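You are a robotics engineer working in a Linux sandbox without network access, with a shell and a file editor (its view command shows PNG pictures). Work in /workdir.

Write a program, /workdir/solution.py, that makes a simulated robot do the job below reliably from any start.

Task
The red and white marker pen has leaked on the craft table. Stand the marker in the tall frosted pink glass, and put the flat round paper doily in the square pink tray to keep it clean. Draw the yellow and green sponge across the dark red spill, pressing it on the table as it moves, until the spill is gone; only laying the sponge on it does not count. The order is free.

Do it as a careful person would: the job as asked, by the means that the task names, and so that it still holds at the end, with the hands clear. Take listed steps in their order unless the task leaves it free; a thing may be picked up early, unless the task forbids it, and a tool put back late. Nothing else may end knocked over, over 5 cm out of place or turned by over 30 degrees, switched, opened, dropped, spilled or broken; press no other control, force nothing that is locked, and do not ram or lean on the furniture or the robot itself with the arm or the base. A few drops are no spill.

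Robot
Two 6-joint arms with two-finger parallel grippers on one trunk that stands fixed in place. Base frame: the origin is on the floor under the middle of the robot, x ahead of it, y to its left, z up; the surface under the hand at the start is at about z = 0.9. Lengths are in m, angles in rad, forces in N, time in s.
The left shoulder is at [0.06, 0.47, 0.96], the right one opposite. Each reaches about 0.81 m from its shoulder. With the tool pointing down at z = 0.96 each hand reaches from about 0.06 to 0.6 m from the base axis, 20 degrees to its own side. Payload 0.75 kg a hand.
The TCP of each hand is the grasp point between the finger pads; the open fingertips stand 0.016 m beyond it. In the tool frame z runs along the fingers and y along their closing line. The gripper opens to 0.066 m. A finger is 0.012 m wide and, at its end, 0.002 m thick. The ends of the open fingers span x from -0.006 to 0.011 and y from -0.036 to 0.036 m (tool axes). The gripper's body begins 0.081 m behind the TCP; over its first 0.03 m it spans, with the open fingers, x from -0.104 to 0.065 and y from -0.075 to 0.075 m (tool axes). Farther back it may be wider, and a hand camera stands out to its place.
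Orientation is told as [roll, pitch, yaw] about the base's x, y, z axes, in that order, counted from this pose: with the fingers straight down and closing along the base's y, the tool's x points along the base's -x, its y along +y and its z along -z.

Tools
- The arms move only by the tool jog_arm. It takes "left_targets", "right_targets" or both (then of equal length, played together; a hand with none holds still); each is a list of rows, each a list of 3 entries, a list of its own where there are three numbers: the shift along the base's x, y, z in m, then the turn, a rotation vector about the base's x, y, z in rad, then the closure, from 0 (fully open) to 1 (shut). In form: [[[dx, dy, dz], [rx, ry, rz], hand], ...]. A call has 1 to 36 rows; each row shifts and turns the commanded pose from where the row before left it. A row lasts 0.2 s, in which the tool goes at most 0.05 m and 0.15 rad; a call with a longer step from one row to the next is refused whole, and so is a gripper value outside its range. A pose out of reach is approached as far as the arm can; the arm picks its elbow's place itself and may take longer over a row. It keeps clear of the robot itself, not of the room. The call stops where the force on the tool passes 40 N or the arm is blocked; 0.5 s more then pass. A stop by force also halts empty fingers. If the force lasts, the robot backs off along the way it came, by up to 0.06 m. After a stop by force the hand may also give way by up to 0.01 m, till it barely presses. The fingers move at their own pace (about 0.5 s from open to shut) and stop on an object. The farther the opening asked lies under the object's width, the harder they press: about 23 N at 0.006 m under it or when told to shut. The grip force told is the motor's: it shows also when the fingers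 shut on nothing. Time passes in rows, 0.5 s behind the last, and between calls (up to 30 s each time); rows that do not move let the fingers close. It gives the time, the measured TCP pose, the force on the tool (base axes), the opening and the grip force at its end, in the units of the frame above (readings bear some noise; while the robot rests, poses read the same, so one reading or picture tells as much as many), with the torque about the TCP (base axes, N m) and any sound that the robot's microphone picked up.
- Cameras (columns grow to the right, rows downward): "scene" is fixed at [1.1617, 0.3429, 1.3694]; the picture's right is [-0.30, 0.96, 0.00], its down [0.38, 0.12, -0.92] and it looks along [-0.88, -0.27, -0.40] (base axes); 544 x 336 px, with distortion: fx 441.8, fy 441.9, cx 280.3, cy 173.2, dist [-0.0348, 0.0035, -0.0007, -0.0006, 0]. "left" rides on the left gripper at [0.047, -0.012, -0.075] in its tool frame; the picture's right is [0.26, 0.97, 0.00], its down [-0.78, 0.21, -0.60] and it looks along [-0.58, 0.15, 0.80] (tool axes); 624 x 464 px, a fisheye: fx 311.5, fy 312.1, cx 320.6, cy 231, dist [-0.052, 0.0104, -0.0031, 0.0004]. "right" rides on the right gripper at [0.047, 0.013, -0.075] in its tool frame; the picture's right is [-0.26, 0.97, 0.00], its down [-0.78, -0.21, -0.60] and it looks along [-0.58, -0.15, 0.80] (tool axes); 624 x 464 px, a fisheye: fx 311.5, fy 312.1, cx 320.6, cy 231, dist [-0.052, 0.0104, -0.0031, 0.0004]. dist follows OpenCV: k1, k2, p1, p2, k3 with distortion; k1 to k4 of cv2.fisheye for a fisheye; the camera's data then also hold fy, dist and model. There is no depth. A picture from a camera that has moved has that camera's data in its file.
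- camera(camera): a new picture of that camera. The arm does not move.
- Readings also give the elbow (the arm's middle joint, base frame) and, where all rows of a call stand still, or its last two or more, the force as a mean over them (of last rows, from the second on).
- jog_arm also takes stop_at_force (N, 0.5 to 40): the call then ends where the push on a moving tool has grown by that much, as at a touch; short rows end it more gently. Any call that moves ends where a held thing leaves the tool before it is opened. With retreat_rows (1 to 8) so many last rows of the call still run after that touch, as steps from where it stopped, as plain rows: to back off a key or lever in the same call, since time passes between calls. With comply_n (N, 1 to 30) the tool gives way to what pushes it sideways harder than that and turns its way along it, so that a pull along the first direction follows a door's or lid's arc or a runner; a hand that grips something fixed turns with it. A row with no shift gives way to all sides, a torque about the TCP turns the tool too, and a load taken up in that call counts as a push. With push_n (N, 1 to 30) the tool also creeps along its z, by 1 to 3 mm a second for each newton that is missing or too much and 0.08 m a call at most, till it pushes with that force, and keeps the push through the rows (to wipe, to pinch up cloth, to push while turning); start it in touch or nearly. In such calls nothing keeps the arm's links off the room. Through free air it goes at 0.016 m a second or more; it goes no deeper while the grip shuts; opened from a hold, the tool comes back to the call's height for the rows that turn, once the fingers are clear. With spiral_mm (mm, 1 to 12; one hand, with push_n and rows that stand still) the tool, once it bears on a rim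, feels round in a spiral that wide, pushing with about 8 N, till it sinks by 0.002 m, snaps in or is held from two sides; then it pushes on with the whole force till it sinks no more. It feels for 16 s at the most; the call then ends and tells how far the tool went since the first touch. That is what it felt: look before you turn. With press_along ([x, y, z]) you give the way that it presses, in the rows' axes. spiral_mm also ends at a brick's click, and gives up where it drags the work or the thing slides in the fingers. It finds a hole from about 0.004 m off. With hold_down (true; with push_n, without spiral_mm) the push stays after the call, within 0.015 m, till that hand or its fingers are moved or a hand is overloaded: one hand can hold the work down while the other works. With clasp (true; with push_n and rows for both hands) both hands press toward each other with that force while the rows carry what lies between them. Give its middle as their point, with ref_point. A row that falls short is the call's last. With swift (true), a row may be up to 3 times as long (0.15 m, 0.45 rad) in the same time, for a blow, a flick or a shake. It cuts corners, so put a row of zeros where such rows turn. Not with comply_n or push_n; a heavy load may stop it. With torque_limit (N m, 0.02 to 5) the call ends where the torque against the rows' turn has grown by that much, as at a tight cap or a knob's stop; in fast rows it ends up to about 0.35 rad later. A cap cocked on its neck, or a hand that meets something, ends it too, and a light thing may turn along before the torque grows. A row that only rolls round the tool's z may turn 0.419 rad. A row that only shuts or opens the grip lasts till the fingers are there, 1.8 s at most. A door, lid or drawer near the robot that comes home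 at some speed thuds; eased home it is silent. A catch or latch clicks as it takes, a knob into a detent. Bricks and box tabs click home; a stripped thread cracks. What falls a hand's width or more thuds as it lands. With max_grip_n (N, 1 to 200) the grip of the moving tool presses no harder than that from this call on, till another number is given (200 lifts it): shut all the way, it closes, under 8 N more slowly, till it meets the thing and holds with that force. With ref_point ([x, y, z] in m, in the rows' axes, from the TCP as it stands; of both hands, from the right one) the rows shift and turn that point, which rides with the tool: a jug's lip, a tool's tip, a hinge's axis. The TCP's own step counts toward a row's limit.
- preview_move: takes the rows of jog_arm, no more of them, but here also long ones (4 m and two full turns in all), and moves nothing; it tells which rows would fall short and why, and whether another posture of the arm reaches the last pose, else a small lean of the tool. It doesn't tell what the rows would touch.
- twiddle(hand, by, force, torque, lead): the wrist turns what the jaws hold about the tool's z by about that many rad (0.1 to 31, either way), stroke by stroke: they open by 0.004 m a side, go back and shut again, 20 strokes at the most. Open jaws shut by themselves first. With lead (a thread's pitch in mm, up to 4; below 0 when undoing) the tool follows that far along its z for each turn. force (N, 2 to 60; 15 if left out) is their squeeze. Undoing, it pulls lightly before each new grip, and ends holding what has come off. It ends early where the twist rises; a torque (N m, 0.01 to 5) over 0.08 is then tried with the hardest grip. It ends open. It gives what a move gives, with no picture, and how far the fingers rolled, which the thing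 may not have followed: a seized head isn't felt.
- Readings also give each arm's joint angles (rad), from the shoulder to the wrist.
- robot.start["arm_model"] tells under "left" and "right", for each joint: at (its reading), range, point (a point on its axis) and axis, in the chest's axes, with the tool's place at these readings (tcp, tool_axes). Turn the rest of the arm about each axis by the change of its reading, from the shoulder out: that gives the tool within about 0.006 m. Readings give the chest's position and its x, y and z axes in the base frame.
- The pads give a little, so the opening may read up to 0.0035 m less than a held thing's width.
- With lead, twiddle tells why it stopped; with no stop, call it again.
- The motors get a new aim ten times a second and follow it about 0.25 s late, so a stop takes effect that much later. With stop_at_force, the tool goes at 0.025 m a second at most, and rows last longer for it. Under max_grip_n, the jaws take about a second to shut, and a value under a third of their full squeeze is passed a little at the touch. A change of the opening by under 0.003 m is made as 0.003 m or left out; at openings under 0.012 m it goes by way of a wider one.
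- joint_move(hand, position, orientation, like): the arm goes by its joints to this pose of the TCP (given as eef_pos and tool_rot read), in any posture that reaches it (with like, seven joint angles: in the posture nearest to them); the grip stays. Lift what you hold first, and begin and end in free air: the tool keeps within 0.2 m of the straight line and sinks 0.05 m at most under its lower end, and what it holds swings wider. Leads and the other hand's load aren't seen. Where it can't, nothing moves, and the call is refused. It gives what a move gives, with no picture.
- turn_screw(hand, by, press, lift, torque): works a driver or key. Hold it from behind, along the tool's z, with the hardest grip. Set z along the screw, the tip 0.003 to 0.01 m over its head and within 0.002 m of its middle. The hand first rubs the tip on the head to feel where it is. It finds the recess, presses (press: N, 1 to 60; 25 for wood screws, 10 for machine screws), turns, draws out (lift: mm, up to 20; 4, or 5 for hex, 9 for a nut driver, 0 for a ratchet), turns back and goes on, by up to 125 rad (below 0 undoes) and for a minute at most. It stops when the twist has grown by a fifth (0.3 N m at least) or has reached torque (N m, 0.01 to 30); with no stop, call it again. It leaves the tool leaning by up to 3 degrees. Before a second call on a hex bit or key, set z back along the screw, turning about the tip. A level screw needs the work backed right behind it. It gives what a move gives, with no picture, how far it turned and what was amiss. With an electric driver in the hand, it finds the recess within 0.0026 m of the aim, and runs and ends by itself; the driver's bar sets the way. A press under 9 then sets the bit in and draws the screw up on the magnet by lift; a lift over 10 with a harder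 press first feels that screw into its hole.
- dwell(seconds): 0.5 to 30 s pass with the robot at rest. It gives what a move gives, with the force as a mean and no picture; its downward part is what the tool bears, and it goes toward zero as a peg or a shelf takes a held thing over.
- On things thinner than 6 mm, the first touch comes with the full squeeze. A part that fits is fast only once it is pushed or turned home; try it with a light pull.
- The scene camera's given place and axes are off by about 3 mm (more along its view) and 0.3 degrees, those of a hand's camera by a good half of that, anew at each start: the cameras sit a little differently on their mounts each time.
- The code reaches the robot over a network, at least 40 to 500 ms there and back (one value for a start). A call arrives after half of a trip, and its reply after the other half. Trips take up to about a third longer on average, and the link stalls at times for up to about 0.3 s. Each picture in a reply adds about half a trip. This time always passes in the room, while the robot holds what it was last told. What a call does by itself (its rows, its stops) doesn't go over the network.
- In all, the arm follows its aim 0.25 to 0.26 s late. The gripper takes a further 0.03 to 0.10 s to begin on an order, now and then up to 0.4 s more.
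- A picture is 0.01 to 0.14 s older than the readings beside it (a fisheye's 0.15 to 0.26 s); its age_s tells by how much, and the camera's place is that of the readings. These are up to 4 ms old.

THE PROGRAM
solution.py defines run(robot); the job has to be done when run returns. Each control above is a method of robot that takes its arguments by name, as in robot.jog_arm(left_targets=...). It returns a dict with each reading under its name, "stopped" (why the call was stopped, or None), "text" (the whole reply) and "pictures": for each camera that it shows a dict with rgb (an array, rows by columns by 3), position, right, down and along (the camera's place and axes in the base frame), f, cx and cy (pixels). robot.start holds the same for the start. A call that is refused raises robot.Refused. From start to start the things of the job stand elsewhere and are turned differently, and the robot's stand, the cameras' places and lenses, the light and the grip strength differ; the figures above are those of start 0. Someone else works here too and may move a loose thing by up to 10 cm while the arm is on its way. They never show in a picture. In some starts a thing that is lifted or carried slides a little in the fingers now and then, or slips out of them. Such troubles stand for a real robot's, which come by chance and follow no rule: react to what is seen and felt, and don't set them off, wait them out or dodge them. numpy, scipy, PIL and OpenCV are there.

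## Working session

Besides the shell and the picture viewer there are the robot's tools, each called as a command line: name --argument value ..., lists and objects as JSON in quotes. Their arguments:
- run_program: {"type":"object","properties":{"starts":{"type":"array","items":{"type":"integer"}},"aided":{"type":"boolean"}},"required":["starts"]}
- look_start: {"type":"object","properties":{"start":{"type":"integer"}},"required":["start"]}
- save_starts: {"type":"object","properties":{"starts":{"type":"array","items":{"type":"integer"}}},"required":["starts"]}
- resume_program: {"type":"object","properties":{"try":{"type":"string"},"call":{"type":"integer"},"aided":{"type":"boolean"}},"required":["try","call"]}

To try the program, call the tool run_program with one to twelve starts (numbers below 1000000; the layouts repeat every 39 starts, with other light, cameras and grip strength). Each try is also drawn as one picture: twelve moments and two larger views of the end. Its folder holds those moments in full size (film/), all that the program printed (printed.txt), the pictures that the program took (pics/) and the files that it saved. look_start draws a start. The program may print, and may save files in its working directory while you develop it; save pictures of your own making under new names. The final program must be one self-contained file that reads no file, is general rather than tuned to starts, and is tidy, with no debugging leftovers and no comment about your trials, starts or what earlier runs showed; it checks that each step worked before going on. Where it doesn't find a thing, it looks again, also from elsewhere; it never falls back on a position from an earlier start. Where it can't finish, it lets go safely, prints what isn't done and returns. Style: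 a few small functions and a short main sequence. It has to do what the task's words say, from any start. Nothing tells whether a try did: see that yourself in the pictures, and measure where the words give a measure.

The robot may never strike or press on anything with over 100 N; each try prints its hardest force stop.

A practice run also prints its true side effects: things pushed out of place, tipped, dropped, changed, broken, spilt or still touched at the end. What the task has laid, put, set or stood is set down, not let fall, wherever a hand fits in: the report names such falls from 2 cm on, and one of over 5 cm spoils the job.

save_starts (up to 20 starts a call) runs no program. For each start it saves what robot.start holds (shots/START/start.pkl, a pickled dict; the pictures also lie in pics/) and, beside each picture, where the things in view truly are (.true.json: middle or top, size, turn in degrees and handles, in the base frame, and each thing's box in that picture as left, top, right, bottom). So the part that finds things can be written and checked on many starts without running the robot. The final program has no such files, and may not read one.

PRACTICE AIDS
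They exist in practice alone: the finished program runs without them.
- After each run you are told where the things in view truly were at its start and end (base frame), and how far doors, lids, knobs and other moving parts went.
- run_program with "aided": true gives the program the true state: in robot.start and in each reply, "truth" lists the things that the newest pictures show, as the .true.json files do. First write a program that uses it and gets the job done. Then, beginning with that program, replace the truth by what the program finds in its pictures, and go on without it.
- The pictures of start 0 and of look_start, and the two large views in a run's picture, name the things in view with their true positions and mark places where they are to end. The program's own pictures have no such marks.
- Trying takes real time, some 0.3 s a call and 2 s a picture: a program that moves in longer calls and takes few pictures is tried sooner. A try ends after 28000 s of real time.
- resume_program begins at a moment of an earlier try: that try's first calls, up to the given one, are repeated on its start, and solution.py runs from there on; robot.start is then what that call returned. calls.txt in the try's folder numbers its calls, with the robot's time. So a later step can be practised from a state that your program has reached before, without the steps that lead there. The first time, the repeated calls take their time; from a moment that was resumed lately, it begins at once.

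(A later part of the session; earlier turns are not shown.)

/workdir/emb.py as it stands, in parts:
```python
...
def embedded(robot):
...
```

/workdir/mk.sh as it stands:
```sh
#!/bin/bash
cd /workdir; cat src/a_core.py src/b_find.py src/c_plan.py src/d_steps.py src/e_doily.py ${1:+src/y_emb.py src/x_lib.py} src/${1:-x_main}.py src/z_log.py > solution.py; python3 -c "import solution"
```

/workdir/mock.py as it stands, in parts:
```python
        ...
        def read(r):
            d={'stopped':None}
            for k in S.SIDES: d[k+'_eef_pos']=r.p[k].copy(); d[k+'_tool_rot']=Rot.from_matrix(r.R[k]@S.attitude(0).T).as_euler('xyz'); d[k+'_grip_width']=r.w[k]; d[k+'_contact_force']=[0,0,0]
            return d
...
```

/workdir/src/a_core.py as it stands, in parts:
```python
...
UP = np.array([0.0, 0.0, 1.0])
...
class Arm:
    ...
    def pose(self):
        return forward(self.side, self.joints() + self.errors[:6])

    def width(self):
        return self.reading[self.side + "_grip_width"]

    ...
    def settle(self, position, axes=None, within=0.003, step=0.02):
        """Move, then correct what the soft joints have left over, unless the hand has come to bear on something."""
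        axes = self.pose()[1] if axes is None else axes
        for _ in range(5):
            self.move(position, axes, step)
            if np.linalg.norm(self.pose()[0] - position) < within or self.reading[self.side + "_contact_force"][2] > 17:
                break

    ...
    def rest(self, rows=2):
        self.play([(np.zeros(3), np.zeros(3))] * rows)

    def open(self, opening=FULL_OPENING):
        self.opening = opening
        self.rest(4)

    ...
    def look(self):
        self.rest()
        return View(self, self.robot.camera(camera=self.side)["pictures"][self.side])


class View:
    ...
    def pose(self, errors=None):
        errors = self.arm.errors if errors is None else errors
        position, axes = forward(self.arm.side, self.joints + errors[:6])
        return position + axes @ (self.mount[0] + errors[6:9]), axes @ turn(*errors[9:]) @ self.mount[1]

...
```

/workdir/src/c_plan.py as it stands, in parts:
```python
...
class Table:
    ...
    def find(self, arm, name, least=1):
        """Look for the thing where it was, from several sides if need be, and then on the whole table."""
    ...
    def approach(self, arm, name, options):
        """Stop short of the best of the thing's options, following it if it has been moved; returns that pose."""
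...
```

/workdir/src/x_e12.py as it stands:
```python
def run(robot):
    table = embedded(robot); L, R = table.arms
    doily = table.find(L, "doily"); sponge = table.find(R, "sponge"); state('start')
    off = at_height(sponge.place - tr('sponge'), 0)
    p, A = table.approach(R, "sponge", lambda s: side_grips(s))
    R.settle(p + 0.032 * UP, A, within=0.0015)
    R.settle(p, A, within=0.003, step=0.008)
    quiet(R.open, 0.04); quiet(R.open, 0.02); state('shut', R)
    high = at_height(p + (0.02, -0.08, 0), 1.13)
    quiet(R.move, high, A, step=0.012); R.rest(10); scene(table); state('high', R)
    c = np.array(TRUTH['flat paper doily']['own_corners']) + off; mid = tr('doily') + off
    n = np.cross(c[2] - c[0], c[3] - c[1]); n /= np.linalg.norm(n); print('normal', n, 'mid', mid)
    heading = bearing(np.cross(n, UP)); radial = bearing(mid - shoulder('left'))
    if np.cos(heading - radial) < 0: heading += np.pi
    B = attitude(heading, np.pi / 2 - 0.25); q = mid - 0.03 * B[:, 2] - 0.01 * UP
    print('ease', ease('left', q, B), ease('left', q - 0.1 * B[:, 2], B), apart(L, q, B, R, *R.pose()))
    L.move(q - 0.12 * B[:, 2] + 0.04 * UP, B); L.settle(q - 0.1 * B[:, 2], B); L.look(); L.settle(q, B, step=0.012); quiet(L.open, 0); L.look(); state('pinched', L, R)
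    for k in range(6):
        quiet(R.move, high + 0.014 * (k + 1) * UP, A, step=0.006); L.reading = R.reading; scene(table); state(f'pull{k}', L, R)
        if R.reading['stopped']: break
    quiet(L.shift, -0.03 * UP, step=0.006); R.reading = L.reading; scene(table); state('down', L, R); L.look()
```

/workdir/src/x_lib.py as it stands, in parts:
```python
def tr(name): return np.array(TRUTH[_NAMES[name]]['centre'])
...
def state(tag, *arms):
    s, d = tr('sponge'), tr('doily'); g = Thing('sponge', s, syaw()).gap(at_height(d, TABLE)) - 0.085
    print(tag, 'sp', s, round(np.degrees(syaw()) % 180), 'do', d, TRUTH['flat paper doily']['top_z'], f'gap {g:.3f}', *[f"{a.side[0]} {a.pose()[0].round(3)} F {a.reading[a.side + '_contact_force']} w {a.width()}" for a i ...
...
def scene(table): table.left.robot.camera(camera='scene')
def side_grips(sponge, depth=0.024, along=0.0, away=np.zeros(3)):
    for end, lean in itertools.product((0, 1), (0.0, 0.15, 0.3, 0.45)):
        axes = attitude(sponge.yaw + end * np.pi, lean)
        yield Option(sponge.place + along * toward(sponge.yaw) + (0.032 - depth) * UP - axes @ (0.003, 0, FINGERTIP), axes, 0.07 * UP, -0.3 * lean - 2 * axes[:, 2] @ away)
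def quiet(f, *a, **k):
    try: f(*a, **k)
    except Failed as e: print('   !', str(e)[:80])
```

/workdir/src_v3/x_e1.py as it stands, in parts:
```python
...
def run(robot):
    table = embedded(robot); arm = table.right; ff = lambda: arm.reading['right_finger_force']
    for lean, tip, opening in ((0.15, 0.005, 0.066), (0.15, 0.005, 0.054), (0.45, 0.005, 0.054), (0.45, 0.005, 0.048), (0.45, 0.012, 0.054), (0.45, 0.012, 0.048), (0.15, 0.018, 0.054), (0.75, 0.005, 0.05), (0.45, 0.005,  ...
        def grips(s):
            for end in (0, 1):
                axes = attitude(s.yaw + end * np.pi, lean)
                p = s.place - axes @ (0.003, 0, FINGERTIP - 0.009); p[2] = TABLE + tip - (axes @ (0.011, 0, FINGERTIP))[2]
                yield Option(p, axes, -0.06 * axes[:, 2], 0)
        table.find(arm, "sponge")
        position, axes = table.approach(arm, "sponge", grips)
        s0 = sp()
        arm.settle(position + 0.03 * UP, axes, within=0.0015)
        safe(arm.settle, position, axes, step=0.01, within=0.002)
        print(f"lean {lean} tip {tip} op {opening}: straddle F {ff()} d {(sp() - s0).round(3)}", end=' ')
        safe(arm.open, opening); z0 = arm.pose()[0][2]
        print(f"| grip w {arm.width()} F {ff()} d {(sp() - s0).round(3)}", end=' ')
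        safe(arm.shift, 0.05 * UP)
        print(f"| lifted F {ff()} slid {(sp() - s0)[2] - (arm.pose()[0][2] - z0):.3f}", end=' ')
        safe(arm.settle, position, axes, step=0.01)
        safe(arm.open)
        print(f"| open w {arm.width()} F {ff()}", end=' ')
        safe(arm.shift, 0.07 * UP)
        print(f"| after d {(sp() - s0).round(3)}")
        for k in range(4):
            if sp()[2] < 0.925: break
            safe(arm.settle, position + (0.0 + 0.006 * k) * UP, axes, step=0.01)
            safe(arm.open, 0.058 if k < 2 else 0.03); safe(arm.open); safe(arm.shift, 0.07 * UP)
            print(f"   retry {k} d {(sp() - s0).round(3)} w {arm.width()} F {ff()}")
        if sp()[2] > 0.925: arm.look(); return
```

View /workdir/pics/v.png

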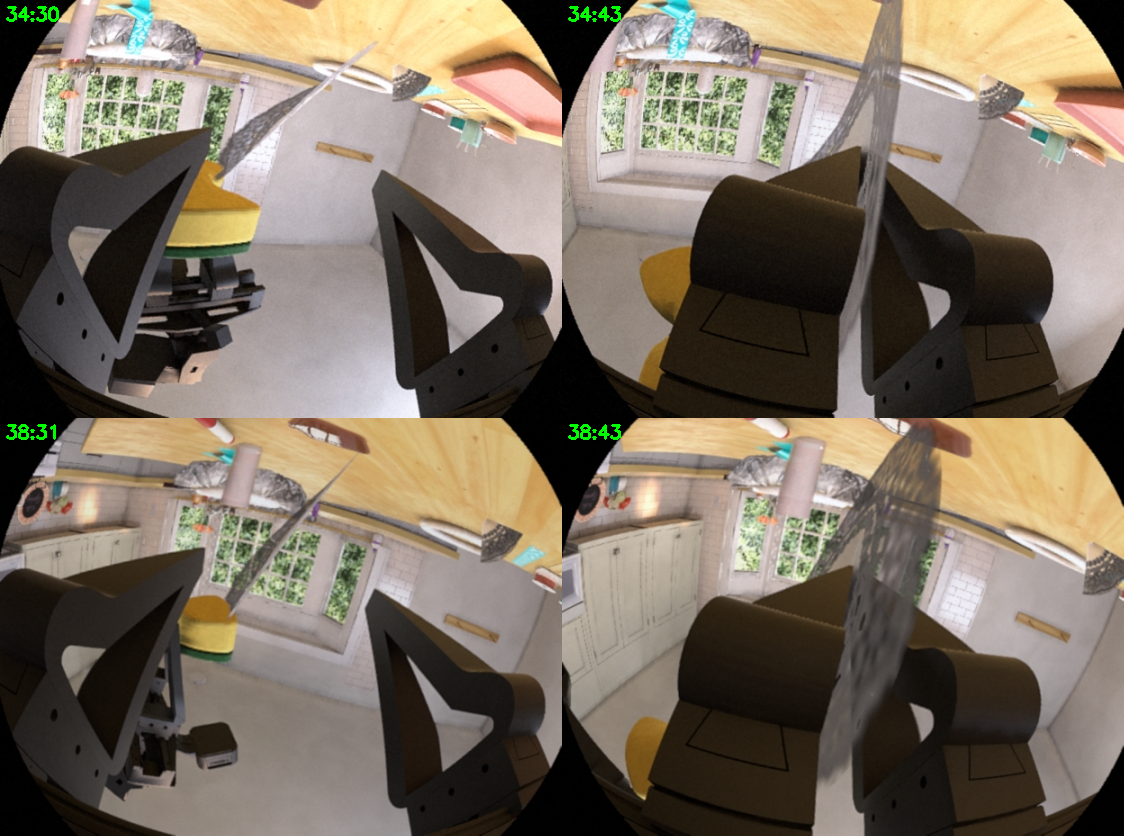

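```bash
cd /workdir && python3 - <<'E'
s=open('src/x_e12.py').read()
i=s.index("    for k in range(6):")
s=s[:i]+'''    print('Lpose', L.pose()[0]); way = mid - (tr('sponge') + off); way /= np.linalg.norm(way)
    for k in range(12):
        quiet(L.play, [(0.004 * way, np.zeros(3))] * 3); R.reading = L.reading; scene(table); state(f'pull{k}', L, R)
        if L.reading['stopped'] or np.linalg.norm(tr('sponge') - tr('doily')) > 0.17: break
    L.look()
'''
open('src/x_e12.py','w').write(s)
E
./mk.sh x_e12
```

```text
(no output)
```

run_program --starts '[34,38]' --aided true

```text
start 34: the program ran to its end; ended at 71 s after 57 calls; force stops 0; side effects: sponge tipped; sponge is still touched; doily is still touched; picture: runs/034_start34/film.png
truly, at the start (base frame, m): marker pen middle [0.394, -0.342, 0.909], turned 31.0 degrees; pink tumbler top [0.485, -0.51, 0.909], turned -46.0 degrees; flat paper doily middle [0.43, 0.0, 0.9], its own corners [[0.479, 0.069, 0.9], [0.361, 0.049, 0.9], [0.381, -0.07, 0.902], [0.5, -0.049, 0.9]], 100% lying open; doily tray middle [0.54, 0.19, 0.911], turned -92.0 degrees; sponge middle [0.34, -0.059, 0.916]; frosted glass middle [0.485, -0.51, 0.958], turned -46.0 degrees; hanging ribbon middle [0.632, -0.507, 0.921], its own corners [[0.53, -0.442, 0.9], [0.554, -0.412, 0.9], [0.582, -0.547, 0.9], [0.545, -0.538, 0.9]], 54% lying open
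truly, at the end (base frame, m): marker pen middle [0.394, -0.342, 0.909], turned 31.0 degrees; pink tumbler top [0.485, -0.51, 0.909], turned -46.0 degrees; flat paper doily middle [0.439, -0.067, 0.975], its own corners [[0.439, -0.049, 0.908], [0.369, -0.035, 1.004], [0.407, -0.117, 0.988], [0.52, -0.089, 0.966]], 50% lying open; doily tray middle [0.54, 0.19, 0.911], turned -92.0 degrees; sponge middle [0.37, -0.122, 1.014]; pinched doily middle [0.762, 0.041, 0.917], its own corners [[0.734, 0.069, 0.951], [0.805, 0.072, 0.906], [0.815, 0.061, 0.913], [0.722, 0.071, 0.942]], 31% lying open; frosted glass middle [0.485, -0.51, 0.958], turned -46.0 degrees
start sp [ 0.34  -0.059  0.916] 137 do [0.43 0.   0.9 ] 0.903 gap -0.011
   ! the right arm stopped: stopped in row 2 (right hand): the held thing left the to
shut sp [ 0.34  -0.06   0.916] 137 do [0.4   0.012 0.9  ] 0.903 gap -0.021 r [ 0.346 -0.061  0.922] F [0.6, 1.6, 2.2] w 0.0232
high sp [ 0.361 -0.137  1.122] 138 do [ 0.41  -0.092  1.046] 1.114 gap -0.049 r [ 0.367 -0.138  1.132] F [-11.1, -12.6, -12.9] w 0.0228
normal [0.2046 0.7609 0.6158] mid [ 0.4131 -0.0926  1.046 ]
ease 0.38795284271805097 0.6058240935901862 0.040950334868365135
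pinched sp [ 0.362 -0.137  1.123] 137 do [ 0.405 -0.103  1.043] 1.115 gap -0.061 l [ 0.386 -0.087  1.044] F [-4.2, 7.8, 0.6] w 0.0015 r [ 0.367 -0.138  1.132] F [-11.1, -12.6, -12.9] w 0.0228
Lpose [ 0.3859 -0.0865  1.0443]
pull0 sp [ 0.362 -0.136  1.122] 138 do [ 0.405 -0.105  1.038] 1.112 gap -0.063 l [ 0.387 -0.086  1.039] F [0.7, -17.1, 8.4] w 0.0015 r [ 0.368 -0.138  1.133] F [-2.8, -2.4, -3.5] w 0.0228
pull1 sp [ 0.361 -0.135  1.119] 139 do [ 0.406 -0.104  1.032] 1.107 gap -0.062 l [ 0.387 -0.085  1.032] F [0.8, -24.0, 4.9] w 0.0015 r [ 0.368 -0.138  1.132] F [-2.9, 0.2, -6.8] w 0.0232
pull2 sp [ 0.361 -0.134  1.117] 139 do [ 0.407 -0.101  1.028] 1.103 gap -0.060 l [ 0.389 -0.082  1.029] F [0.7, -26.5, 8.8] w 0.0015 r [ 0.368 -0.137  1.13 ] F [-2.9, -2.9, -10.0] w 0.0232
pull3 sp [ 0.361 -0.133  1.114] 138 do [ 0.408 -0.098  1.025] 1.099 gap -0.058 l [ 0.391 -0.079  1.026] F [-2.7, -29.2, 12.2] w 0.0015 r [ 0.368 -0.136  1.129] F [-0.1, 2.3, -8.0] w 0.0232
pull4 sp [ 0.361 -0.133  1.111] 141 do [ 0.411 -0.097  1.023] 1.095 gap -0.056 l [ 0.394 -0.077  1.023] F [-2.7, -27.0, 12.7] w 0.0015 r [ 0.369 -0.135  1.127] F [0.1, 4.0, -7.8] w 0.0232
pull5 sp [ 0.362 -0.132  1.107] 142 do [ 0.413 -0.095  1.02 ] 1.092 gap -0.055 l [ 0.396 -0.074  1.021] F [-5.0, -31.3, 15.1] w 0.0015 r [ 0.369 -0.135  1.126] F [1.1, 2.8, -8.7] w 0.0232
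   ! the left arm stopped: stopped in row 3 (right hand): the held thing left the too
pull6 sp [ 0.37  -0.122  1.015] 135 do [ 0.439 -0.067  0.975] 1.035 gap -0.027 l [ 0.427 -0.046  0.989] F [-0.2, -1.8, 0.4] w 0.0015 r [ 0.37  -0.136  1.126] F [-6.9, -9.6, -8.2] w 0.0182

start 38: the program ran to its end; ended at 67 s after 56 calls; force stops 0; side effects: sponge is still touched; doily is still touched; picture: runs/034_start38/film.png
truly, at the start (base frame, m): marker pen middle [0.433, -0.238, 0.909], turned 143.0 degrees; pink tumbler top [0.546, -0.304, 0.909], turned -143.0 degrees; flat paper doily middle [0.43, 0.05, 0.9], its own corners [[0.479, 0.119, 0.9], [0.361, 0.099, 0.9], [0.381, -0.02, 0.901], [0.5, 0.001, 0.9]], 100% lying open; doily tray middle [0.492, 0.306, 0.911], turned -129.0 degrees; sponge middle [0.323, -0.006, 0.916]; frosted glass middle [0.546, -0.304, 0.958], turned -143.0 degrees
truly, at the end (base frame, m): marker pen middle [0.433, -0.238, 0.909], turned 143.0 degrees; pink tumbler top [0.546, -0.304, 0.909], turned -143.0 degrees; flat paper doily middle [0.436, -0.049, 0.96], its own corners [[0.409, -0.04, 0.9], [0.398, 0.022, 0.986], [0.416, -0.089, 1.026], [0.494, -0.108, 0.937]], 40% lying open; doily tray middle [0.492, 0.306, 0.911], turned -129.0 degrees; sponge middle [0.364, -0.073, 1.063]; frosted glass middle [0.546, -0.304, 0.958], turned -143.0 degrees; pinched doily middle [0.762, 0.091, 0.917], its own corners [[0.734, 0.12, 0.951], [0.805, 0.122, 0.906], [0.815, 0.111, 0.913], [0.722, 0.121, 0.942]], 31% lying open
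29 0.052 0.901] 0.906 gap -0.011 r [ 0.322 -0.002  0.924] F [-3.8, -9.4, 1.4] w 0.0252
high sp [ 0.345 -0.078  1.107] 21 do [ 0.412 -0.045  1.022] 1.098 gap -0.056 r [ 0.344 -0.074  1.114] F [-0.4, 0.8, -7.2] w 0.0252
normal [0.6347 0.6235 0.4565] mid [ 0.4116 -0.0409  1.022 ]
ease 0.14392423231469464 0.21438550664573486 0.046388434344782084
pinched sp [ 0.345 -0.079  1.111] 21 do [ 0.407 -0.051  1.024] 1.102 gap -0.062 l [ 0.391 -0.02   1.019] F [-6.7, 9.6, 1.4] w 0.0015 r [ 0.344 -0.074  1.114] F [-0.4, 0.8, -7.2] w 0.0252
Lpose [ 0.3912 -0.0199  1.0188]
pull0 sp [ 0.345 -0.079  1.11 ] 22 do [ 0.409 -0.052  1.02 ] 1.097 gap -0.061 l [ 0.397 -0.02   1.015] F [-2.8, 0.9, 5.2] w 0.0015 r [ 0.344 -0.075  1.119] F [3.4, 6.0, -0.4] w 0.0252
pull1 sp [ 0.345 -0.079  1.108] 22 do [ 0.413 -0.051  1.014] 1.09 gap -0.056 l [ 0.403 -0.018  1.01 ] F [-0.1, -4.0, 7.4] w 0.0015 r [ 0.344 -0.075  1.119] F [3.3, 5.4, -0.9] w 0.0252
pull2 sp [ 0.346 -0.079  1.106] 22 do [ 0.416 -0.051  1.009] 1.083 gap -0.055 l [ 0.407 -0.017  1.004] F [-1.7, -5.0, 9.8] w 0.0015 r [ 0.344 -0.075  1.12 ] F [2.9, 5.4, -1.4] w 0.0252
pull3 sp [ 0.346 -0.079  1.104] 22 do [ 0.419 -0.051  1.004] 1.076 gap -0.052 l [ 0.41  -0.016  1.   ] F [-2.6, -5.6, 12.5] w 0.0015 r [ 0.345 -0.075  1.12 ] F [3.7, 5.4, -2.1] w 0.0252
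pull4 sp [ 0.347 -0.08   1.101] 23 do [ 0.422 -0.05   0.998] 1.069 gap -0.049 l [ 0.415 -0.015  0.994] F [-2.6, -7.3, 12.5] w 0.0015 r [ 0.346 -0.076  1.119] F [4.5, 5.0, -4.2] w 0.0252
pull5 sp [ 0.348 -0.08   1.098] 23 do [ 0.424 -0.051  0.993] 1.063 gap -0.049 l [ 0.417 -0.016  0.988] F [-6.7, -6.1, 14.4] w 0.0015 r [ 0.346 -0.076  1.119] F [4.2, 3.9, -6.1] w 0.0252
pull6 sp [ 0.348 -0.079  1.096] 24 do [ 0.425 -0.051  0.99 ] 1.06 gap -0.048 l [ 0.419 -0.016  0.985] F [-12.3, -8.1, 19.7] w 0.0015 r [ 0.346 -0.076  1.119] F [5.9, 4.6, -6.3] w 0.0248
pull7 sp [ 0.35  -0.079  1.093] 23 do [ 0.427 -0.051  0.986] 1.055 gap -0.048 l [ 0.422 -0.015  0.981] F [-17.6, -2.4, 23.0] w 0.0015 r [ 0.347 -0.076  1.118] F [5.5, 2.4, -7.7] w 0.0244
pull8 sp [ 0.352 -0.078  1.086] 23 do [ 0.431 -0.05   0.98 ] 1.048 gap -0.046 l [ 0.426 -0.014  0.976] F [-21.4, 3.5, 22.0] w 0.0015 r [ 0.348 -0.076  1.118] F [4.9, 2.6, -8.0] w 0.0237
   ! the left arm stopped: stopped in row 3 (right hand): the held thing left the too
pull9 sp [ 0.365 -0.071  1.063] 20 do [ 0.438 -0.047  0.959] 1.026 gap -0.053 l [ 0.438 -0.007  0.953] F [-2.0, 1.1, 1.8] w 0.0015 r [ 0.349 -0.076  1.117] F [6.2, 8.9, 4.3] w 0.02
```

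```bash
cd /workdir && cat > src/x_e13.py <<'E'

def run(robot):
    table = embedded(robot); L, R = table.arms
    arm = R
    for depth in (0.012, 0.016, 0.02):
        sponge = table.find(arm, "sponge")
        p, A = table.approach(arm, "sponge", lambda s: side_grips(s, depth))
        arm.settle(p + (depth + 0.008) * UP, A, within=0.0015); arm.look()
        arm.settle(p, A, within=0.002, step=0.006); a = tr('sponge')
        quiet(arm.open, 0.052); w = arm.width(), arm.reading[arm.side + '_finger_force']
        quiet(arm.shift, 0.045 * UP, step=0.01); arm.rest(4); b = tr('sponge'); h = arm.pose()[0][2] - p[2]
        quiet(arm.settle, p, A, within=0.002, step=0.008)
        arm.open(); quiet(arm.shift, 0.04 * UP, step=0.008); arm.look(); c = tr('sponge')
        print(depth, 'lean', round(np.arccos(-A[2, 2]), 2), 'down', a, w, f'lift {h:.3f} sponge {b[2] - 0.916:.3f}', 'after', c, arm.width())
        if c[2] > 0.92: arm.settle(p, A); break
E
./mk.sh x_e13
```

```text
(no output)
```

run_program --starts '[38,35,8,3]' --aided true

```text
start 38: the program ran to its end; ended at 101 s after 87 calls; force stops 0; side effects: none; picture: runs/035_start38/film.png
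truly, at the start (base frame, m): marker pen middle [0.433, -0.238, 0.909], turned 143.0 degrees; pink tumbler top [0.546, -0.304, 0.909], turned -143.0 degrees; flat paper doily middle [0.43, 0.05, 0.9], its own corners [[0.479, 0.119, 0.9], [0.361, 0.099, 0.9], [0.381, -0.02, 0.901], [0.5, 0.001, 0.9]], 100% lying open; doily tray middle [0.492, 0.306, 0.911], turned -129.0 degrees; sponge middle [0.323, -0.006, 0.916]; frosted glass middle [0.546, -0.304, 0.958], turned -143.0 degrees
truly, at the end (base frame, m): marker pen middle [0.433, -0.238, 0.909], turned 143.0 degrees; pink tumbler top [0.546, -0.304, 0.909], turned -143.0 degrees; flat paper doily middle [0.43, 0.044, 0.9], its own corners [[0.48, 0.112, 0.9], [0.361, 0.093, 0.9], [0.38, -0.025, 0.902], [0.498, -0.006, 0.9]], 100% lying open; doily tray middle [0.492, 0.306, 0.911], turned -129.0 degrees; sponge middle [0.322, -0.013, 0.916]; frosted glass middle [0.546, -0.304, 0.958], turned -143.0 degrees
   ! the right arm stopped: stopped in row 5 (right hand): the held thing left the to
0.012 lean 0.3 down [ 0.324 -0.007  0.917] (0.0529, 2.8) lift 0.024 sponge 0.000 after [ 0.322 -0.01   0.919] 0.0659
0.016 lean 0.3 down [ 0.323 -0.011  0.919] (0.0514, 3.8) lift 0.024 sponge 0.007 after [ 0.319 -0.014  0.916] 0.0659
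0.02 lean 0.15 down [ 0.319 -0.016  0.916] (0.0536, 3.1) lift 0.034 sponge 0.035 after [ 0.32  -0.016  0.927] 0.0659

start 35: the program ran to its end; ended at 41 s after 33 calls; force stops 0; side effects: none; picture: runs/035_start35/film.png
truly, at the start (base frame, m): marker pen middle [0.423, -0.233, 0.909], turned -161.0 degrees; pink tumbler top [0.309, -0.39, 0.909], turned 31.0 degrees; flat paper doily middle [0.38, 0.05, 0.9], its own corners [[0.429, 0.119, 0.9], [0.311, 0.099, 0.9], [0.331, -0.02, 0.9], [0.45, 0.001, 0.9]], 100% lying open; doily tray middle [0.382, 0.235, 0.911], turned 142.0 degrees; sponge middle [0.281, -0.027, 0.916]; frosted glass middle [0.309, -0.39, 0.958], turned 31.0 degrees; hanging ribbon middle [0.582, -0.457, 0.921], its own corners [[0.481, -0.392, 0.9], [0.504, -0.362, 0.9], [0.532, -0.497, 0.9], [0.496, -0.488, 0.9]], 54% lying open
truly, at the end (base frame, m): marker pen middle [0.423, -0.233, 0.909], turned -161.0 degrees; pink tumbler top [0.309, -0.39, 0.909], turned 31.0 degrees; flat paper doily middle [0.38, 0.049, 0.9], its own corners [[0.429, 0.119, 0.9], [0.311, 0.098, 0.9], [0.332, -0.021, 0.9], [0.45, 0.0, 0.9]], 100% lying open; doily tray middle [0.382, 0.235, 0.911], turned 142.0 degrees; sponge middle [0.281, -0.027, 0.916]; frosted glass middle [0.309, -0.39, 0.958], turned 31.0 degrees; pinched doily middle [0.712, 0.091, 0.917], its own corners [[0.684, 0.12, 0.951], [0.755, 0.122, 0.906], [0.765, 0.111, 0.913], [0.672, 0.121, 0.942]], 31% lying open
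0.012 lean 0.0 down [ 0.281 -0.027  0.916] (0.0509, 2.5) lift 0.039 sponge 0.035 after [ 0.28  -0.026  0.932] 0.0659

start 8: the program ran to its end; ended at 100 s after 78 calls; force stops 0; side effects: none; picture: runs/035_start8/film.png
truly, at the start (base frame, m): marker pen middle [0.442, -0.29, 0.909], turned -137.0 degrees; pink tumbler top [0.326, -0.346, 0.909], turned 173.0 degrees; flat paper doily middle [0.43, 0.05, 0.9], its own corners [[0.479, 0.119, 0.9], [0.36, 0.099, 0.9], [0.381, -0.02, 0.902], [0.5, 0.001, 0.9]], 100% lying open; doily tray middle [0.483, 0.241, 0.911], turned 61.0 degrees; sponge middle [0.348, -0.031, 0.916]; frosted glass middle [0.326, -0.346, 0.958], turned 173.0 degrees
truly, at the end (base frame, m): marker pen middle [0.442, -0.29, 0.909], turned -137.0 degrees; pink tumbler top [0.326, -0.346, 0.909], turned 173.0 degrees; flat paper doily middle [0.425, 0.048, 0.9], its own corners [[0.472, 0.119, 0.9], [0.355, 0.096, 0.9], [0.377, -0.022, 0.901], [0.495, 0.001, 0.9]], 100% lying open; doily tray middle [0.483, 0.241, 0.911], turned 61.0 degrees; sponge middle [0.344, -0.035, 0.916]; frosted glass middle [0.326, -0.346, 0.958], turned 173.0 degrees; pinched doily middle [0.762, 0.091, 0.917], its own corners [[0.734, 0.119, 0.951], [0.805, 0.122, 0.906], [0.815, 0.111, 0.913], [0.722, 0.121, 0.942]], 31% lying open
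0.012 lean 0.3 down [ 0.348 -0.032  0.916] (0.0528, 2.9) lift 0.035 sponge 0.034 after [ 0.347 -0.032  0.916] 0.066
   ! the right arm stopped: stopped in row 5 (right hand): the held thing left the to
0.016 lean 0.3 down [ 0.346 -0.034  0.916] (0.0528, 2.8) lift 0.026 sponge 0.006 after [ 0.344 -0.033  0.916] 0.066
0.02 lean 0.15 down [ 0.344 -0.033  0.916] (0.0531, 3.9) lift 0.032 sponge 0.030 after [ 0.344 -0.035  0.916] 0.066

start 3: the program ran to its end; ended at 34 s after 30 calls; force stops 0; side effects: sponge is still touched; picture: runs/035_start3/film.png
truly, at the start (base frame, m): marker pen middle [0.342, -0.314, 0.909], turned -150.0 degrees; pink tumbler top [0.427, -0.43, 0.909], turned 78.0 degrees; flat paper doily middle [0.38, -0.001, 0.9], its own corners [[0.428, 0.069, 0.9], [0.31, 0.048, 0.9], [0.331, -0.07, 0.904], [0.449, -0.049, 0.9]], 100% lying open; doily tray middle [0.424, 0.119, 0.911], turned -145.0 degrees; sponge middle [0.337, -0.089, 0.917]; frosted glass middle [0.427, -0.43, 0.958], turned 78.0 degrees; hanging ribbon middle [0.582, -0.507, 0.921], its own corners [[0.48, -0.442, 0.9], [0.504, -0.412, 0.9], [0.532, -0.547, 0.9], [0.495, -0.538, 0.9]], 54% lying open
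truly, at the end (base frame, m): marker pen middle [0.342, -0.314, 0.909], turned -150.0 degrees; pink tumbler top [0.427, -0.43, 0.909], turned 78.0 degrees; flat paper doily middle [0.381, -0.001, 0.9], its own corners [[0.431, 0.067, 0.9], [0.312, 0.048, 0.9], [0.331, -0.07, 0.903], [0.449, -0.051, 0.9]], 100% lying open; doily tray middle [0.427, 0.124, 0.911], turned -145.0 degrees; sponge middle [0.337, -0.088, 0.917]; frosted glass middle [0.427, -0.43, 0.958], turned 78.0 degrees; pinched doily middle [0.712, 0.041, 0.917], its own corners [[0.684, 0.069, 0.951], [0.755, 0.072, 0.906], [0.765, 0.061, 0.913], [0.672, 0.071, 0.942]], 31% lying open
0.012 lean 0.0 down [ 0.337 -0.089  0.917] (0.0528, 3.0) lift 0.032 sponge 0.031 after [ 0.337 -0.087  0.94 ] 0.0657
```

```bash
cd /workdir && cp -r src src_v4 && cat mock.py; cat ed.py
```

```text
"""planner check with a perfect kinematic robot and true places"""
from off import *
from dev import truth
from scipy.spatial.transform import Rotation as Rot
import io,contextlib
N={'marker':'marker pen','sponge':'sponge','tray':'doily tray','doily':'flat paper doily','glass':'frosted glass'}
def tyaw(t):
    if 'yaw' in t: return np.radians(t['yaw'])
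    c=np.array(t['corners']); e=[c[1]-c[0]+c[2]-c[3],c[2]-c[1]+c[3]-c[0]]; e=max(e,key=lambda v:np.linalg.norm(v[:2])); return np.arctan2(e[1],e[0])
def one(arg):
    s,seed=arg
    S=lib('a_core','b_find','c_plan','d_steps','e_doily','x_main'); notes=[]; log=[]
    S.dev=lambda *a: log.append(a); S.dev_truth=lambda n:''; S.dev_doily=lambda:''
    class Rb:
        class Refused(Exception): pass
        def __init__(r):
            r.p={k:np.array([0.28,0.45*v,1.2]) for k,v in S.SIDES.items()}; r.R={k:S.attitude(0) for k in S.SIDES}; r.w={k:0.066 for k in S.SIDES}; r.start=r.read(); r.worst=(9,); r.n=0; r.tight=(9,)
        def read(r):
            d={'stopped':None}
            for k in S.SIDES: d[k+'_eef_pos']=r.p[k].copy(); d[k+'_tool_rot']=Rot.from_matrix(r.R[k]@S.attitude(0).T).as_euler('xyz'); d[k+'_grip_width']=r.w[k]; d[k+'_contact_force']=[0,0,0]
            return d
        def jog_arm(r,**k):
            (key,rows),=k.items(); h=key.split('_')[0]; r.n+=1; arm=T.arms[h=='right']
            for sh,sp,c in rows:
                assert np.linalg.norm(sh)<=0.05 and np.linalg.norm(sp)<=0.15
                r.p[h]=r.p[h]+sh; r.R[h]=Rot.from_rotvec(sp).as_matrix()@r.R[h]; r.w[h]=0.066*(1-c)+(0.0016 if c==1 or abs(0.066*(1-c)-0.042)<1e-6 else 0)
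                q=S.inverse(h,r.p[h],r.R[h]); e=min(1.4-abs(q[1]),q[2]-0.5,2.9-q[2],3.0-abs(q[3]),q[4]-0.1,2.25-q[4],3.05-abs(q[5]))
                if e<r.worst[0]: r.worst=(round(e,2),h,r.p[h].round(2),q.round(1))
                m,rad=S.bulk(arm,r.p[h],r.R[h])
                for n in ('glass',):
                    g=np.min(T.things[n].gap(m)-rad)
                    if g<r.tight[0] and not (np.linalg.norm((r.p[h]-T.things[n].place)[:2])<0.06 and r.p[h][2]>1.02): r.tight=(round(g,3),r.p[h].round(2))
            return r.read()
    rb=Rb(); T=S.Table(rb); tr=truth(s)
    for n,k in N.items(): T.things[n]=S.Thing(n,tr[k]['centre'],0 if n in('doily','glass') else tyaw(tr[k]))
    d=T.things['doily'].place; T.edge=d[0]-0.15; c=d+(0.085,-0.16,0); g=S.grid(c-0.06,c+0.06,0.004).reshape(-1,3); T.spill=g[np.hypot((g-c)[:,0]/0.055,(g-c)[:,1]/0.039)<1]
    tag=''; g=S.grid((0.2,-0.8),(0.85,0.8),0.005).reshape(-1,3); T.clutter=np.concatenate([T.spill,g[(g[:,1]>d[1]+0.42)|(g[:,1]<d[1]-0.66)|(np.linalg.norm(g-d-(0.33,0.04,0),axis=1)<0.05)|(np.linalg.norm(g-d-(0.2,-0.5,0),axis=1)<0.09)]])
    if seed:
        rng=np.random.default_rng(seed*100+s); n=rng.choice(list(N))
        for _ in range(200):
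            t=S.Thing(n,T.things[n].place+rng.uniform(0.05,0.1)*S.toward(rng.uniform(0,6.3)),T.things[n].yaw+rng.uniform(-.5,.5)*(n in S.SYMMETRY))
            f=t.footprint()
            if f[:,0].min()>T.edge+0.01 and f[:,1].max()<d[1]+0.42 and f[:,1].min()>d[1]-0.66 and t.gap(T.spill).min()>0 and all(o.gap(f).min()>0.02 for o in T.others(n,*(['tray'] if n=='doily' else ['doily'] if n=='tray' else []))): T.things[n]=t; tag=f'{n}@{t.place[:2].round(2)}'; break
    S.Arm.look=lambda a:None
    S.Table.refit=lambda t,n,v,r:t.things[n]
    def laid(t): t.things['doily']=S.Thing('doily',t.things['tray'].place); return True
    S.doily_in_tray=laid
    S.Table.survey=lambda t,lower=0:(_ for _ in ()).throw(S.Failed('no lookout'))
    def pen(table,arm):
        marker,(start,first)=table.things['marker'],arm.source; along=first.T@(-np.sign(marker.local(start)[0])*S.toward(marker.yaw)); pivot=first.T@(marker.place+0.009*S.UP-start)-S.PEN_GRIP*along
        return S.Pen(pivot+(S.PEN_GRIP+S.PEN_HALF)*along,along)
    S.pen_in_hand=pen; st={'ink':True}
    def stands(table,arm):
        n=len(list(table.looks(arm,table.things['glass'].place+0.08*S.UP)))
        if n<2: notes.append(f'glass looks {n}')
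        if table.things['glass'].gap(table.things['marker'].place)<0: table.things['marker']=S.Thing('standing marker',table.things['glass'].place); return True
    S.marker_stands=stands
    def stains(table):
        n=len(list(table.looks(table.nearer_arm(c),c)))
        if n<2: notes.append(f'spill looks {n}')
        r=table.spill if st['ink'] else []; st['ink']=False; return r
    S.stains=stains
    fn=S.move_thing
    def w(t,name,goal): notes.append(f"{name}{(goal.place-t.things[name].place)[:2].round(2)}"); fn(t,name,goal)
    S.move_thing=w
    fs=S.stroke
    def w2(t,arm,goal): notes.append(arm.side[0]); return fs(t,arm,goal)
    S.stroke=w2
    for step in (S.stand_marker,S.put_doily,S.wipe_spill,S.tidy_up):
        if step is S.wipe_spill: notes.append('W')
        try: step(T)
        except S.Failed as e: notes.append(f'FAIL {step.__name__}: {e}'); T.clear_hands()
    route=[l[1][1].round(2) for l in log if l[0]=='route']
    return f"{s:2d} {tag} calls {rb.n} y{route[-1:]} {''.join(n if len(n)==1 else f' {n} ' for n in notes)} | limit {rb.worst if rb.worst[0]<0.05 else rb.worst[0]} glass {rb.tight if rb.tight[0]<0.015 else rb.tight[0]}".replace('np.float64','').replace('array','')
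if __name__=='__main__':
    from multiprocessing import Pool
    for l in Pool(2).imap(one,[(s,int(k)) for k in sys.argv[1:] for s in range(39)]): print(l,flush=True)
def sub(f,a,b):
    f=f'/workdir/src/{f}.py'; s=open(f).read(); assert s.count(a)==1,(f,a,s.count(a)); open(f,'w').write(s.replace(a,b))
def between(f,a,b,new):
    f=f'/workdir/src/{f}.py'; s=open(f).read(); i=s.index(a); j=s.index(b,i) if b else len(s); open(f,'w').write(s[:i]+new+s[j:])
```

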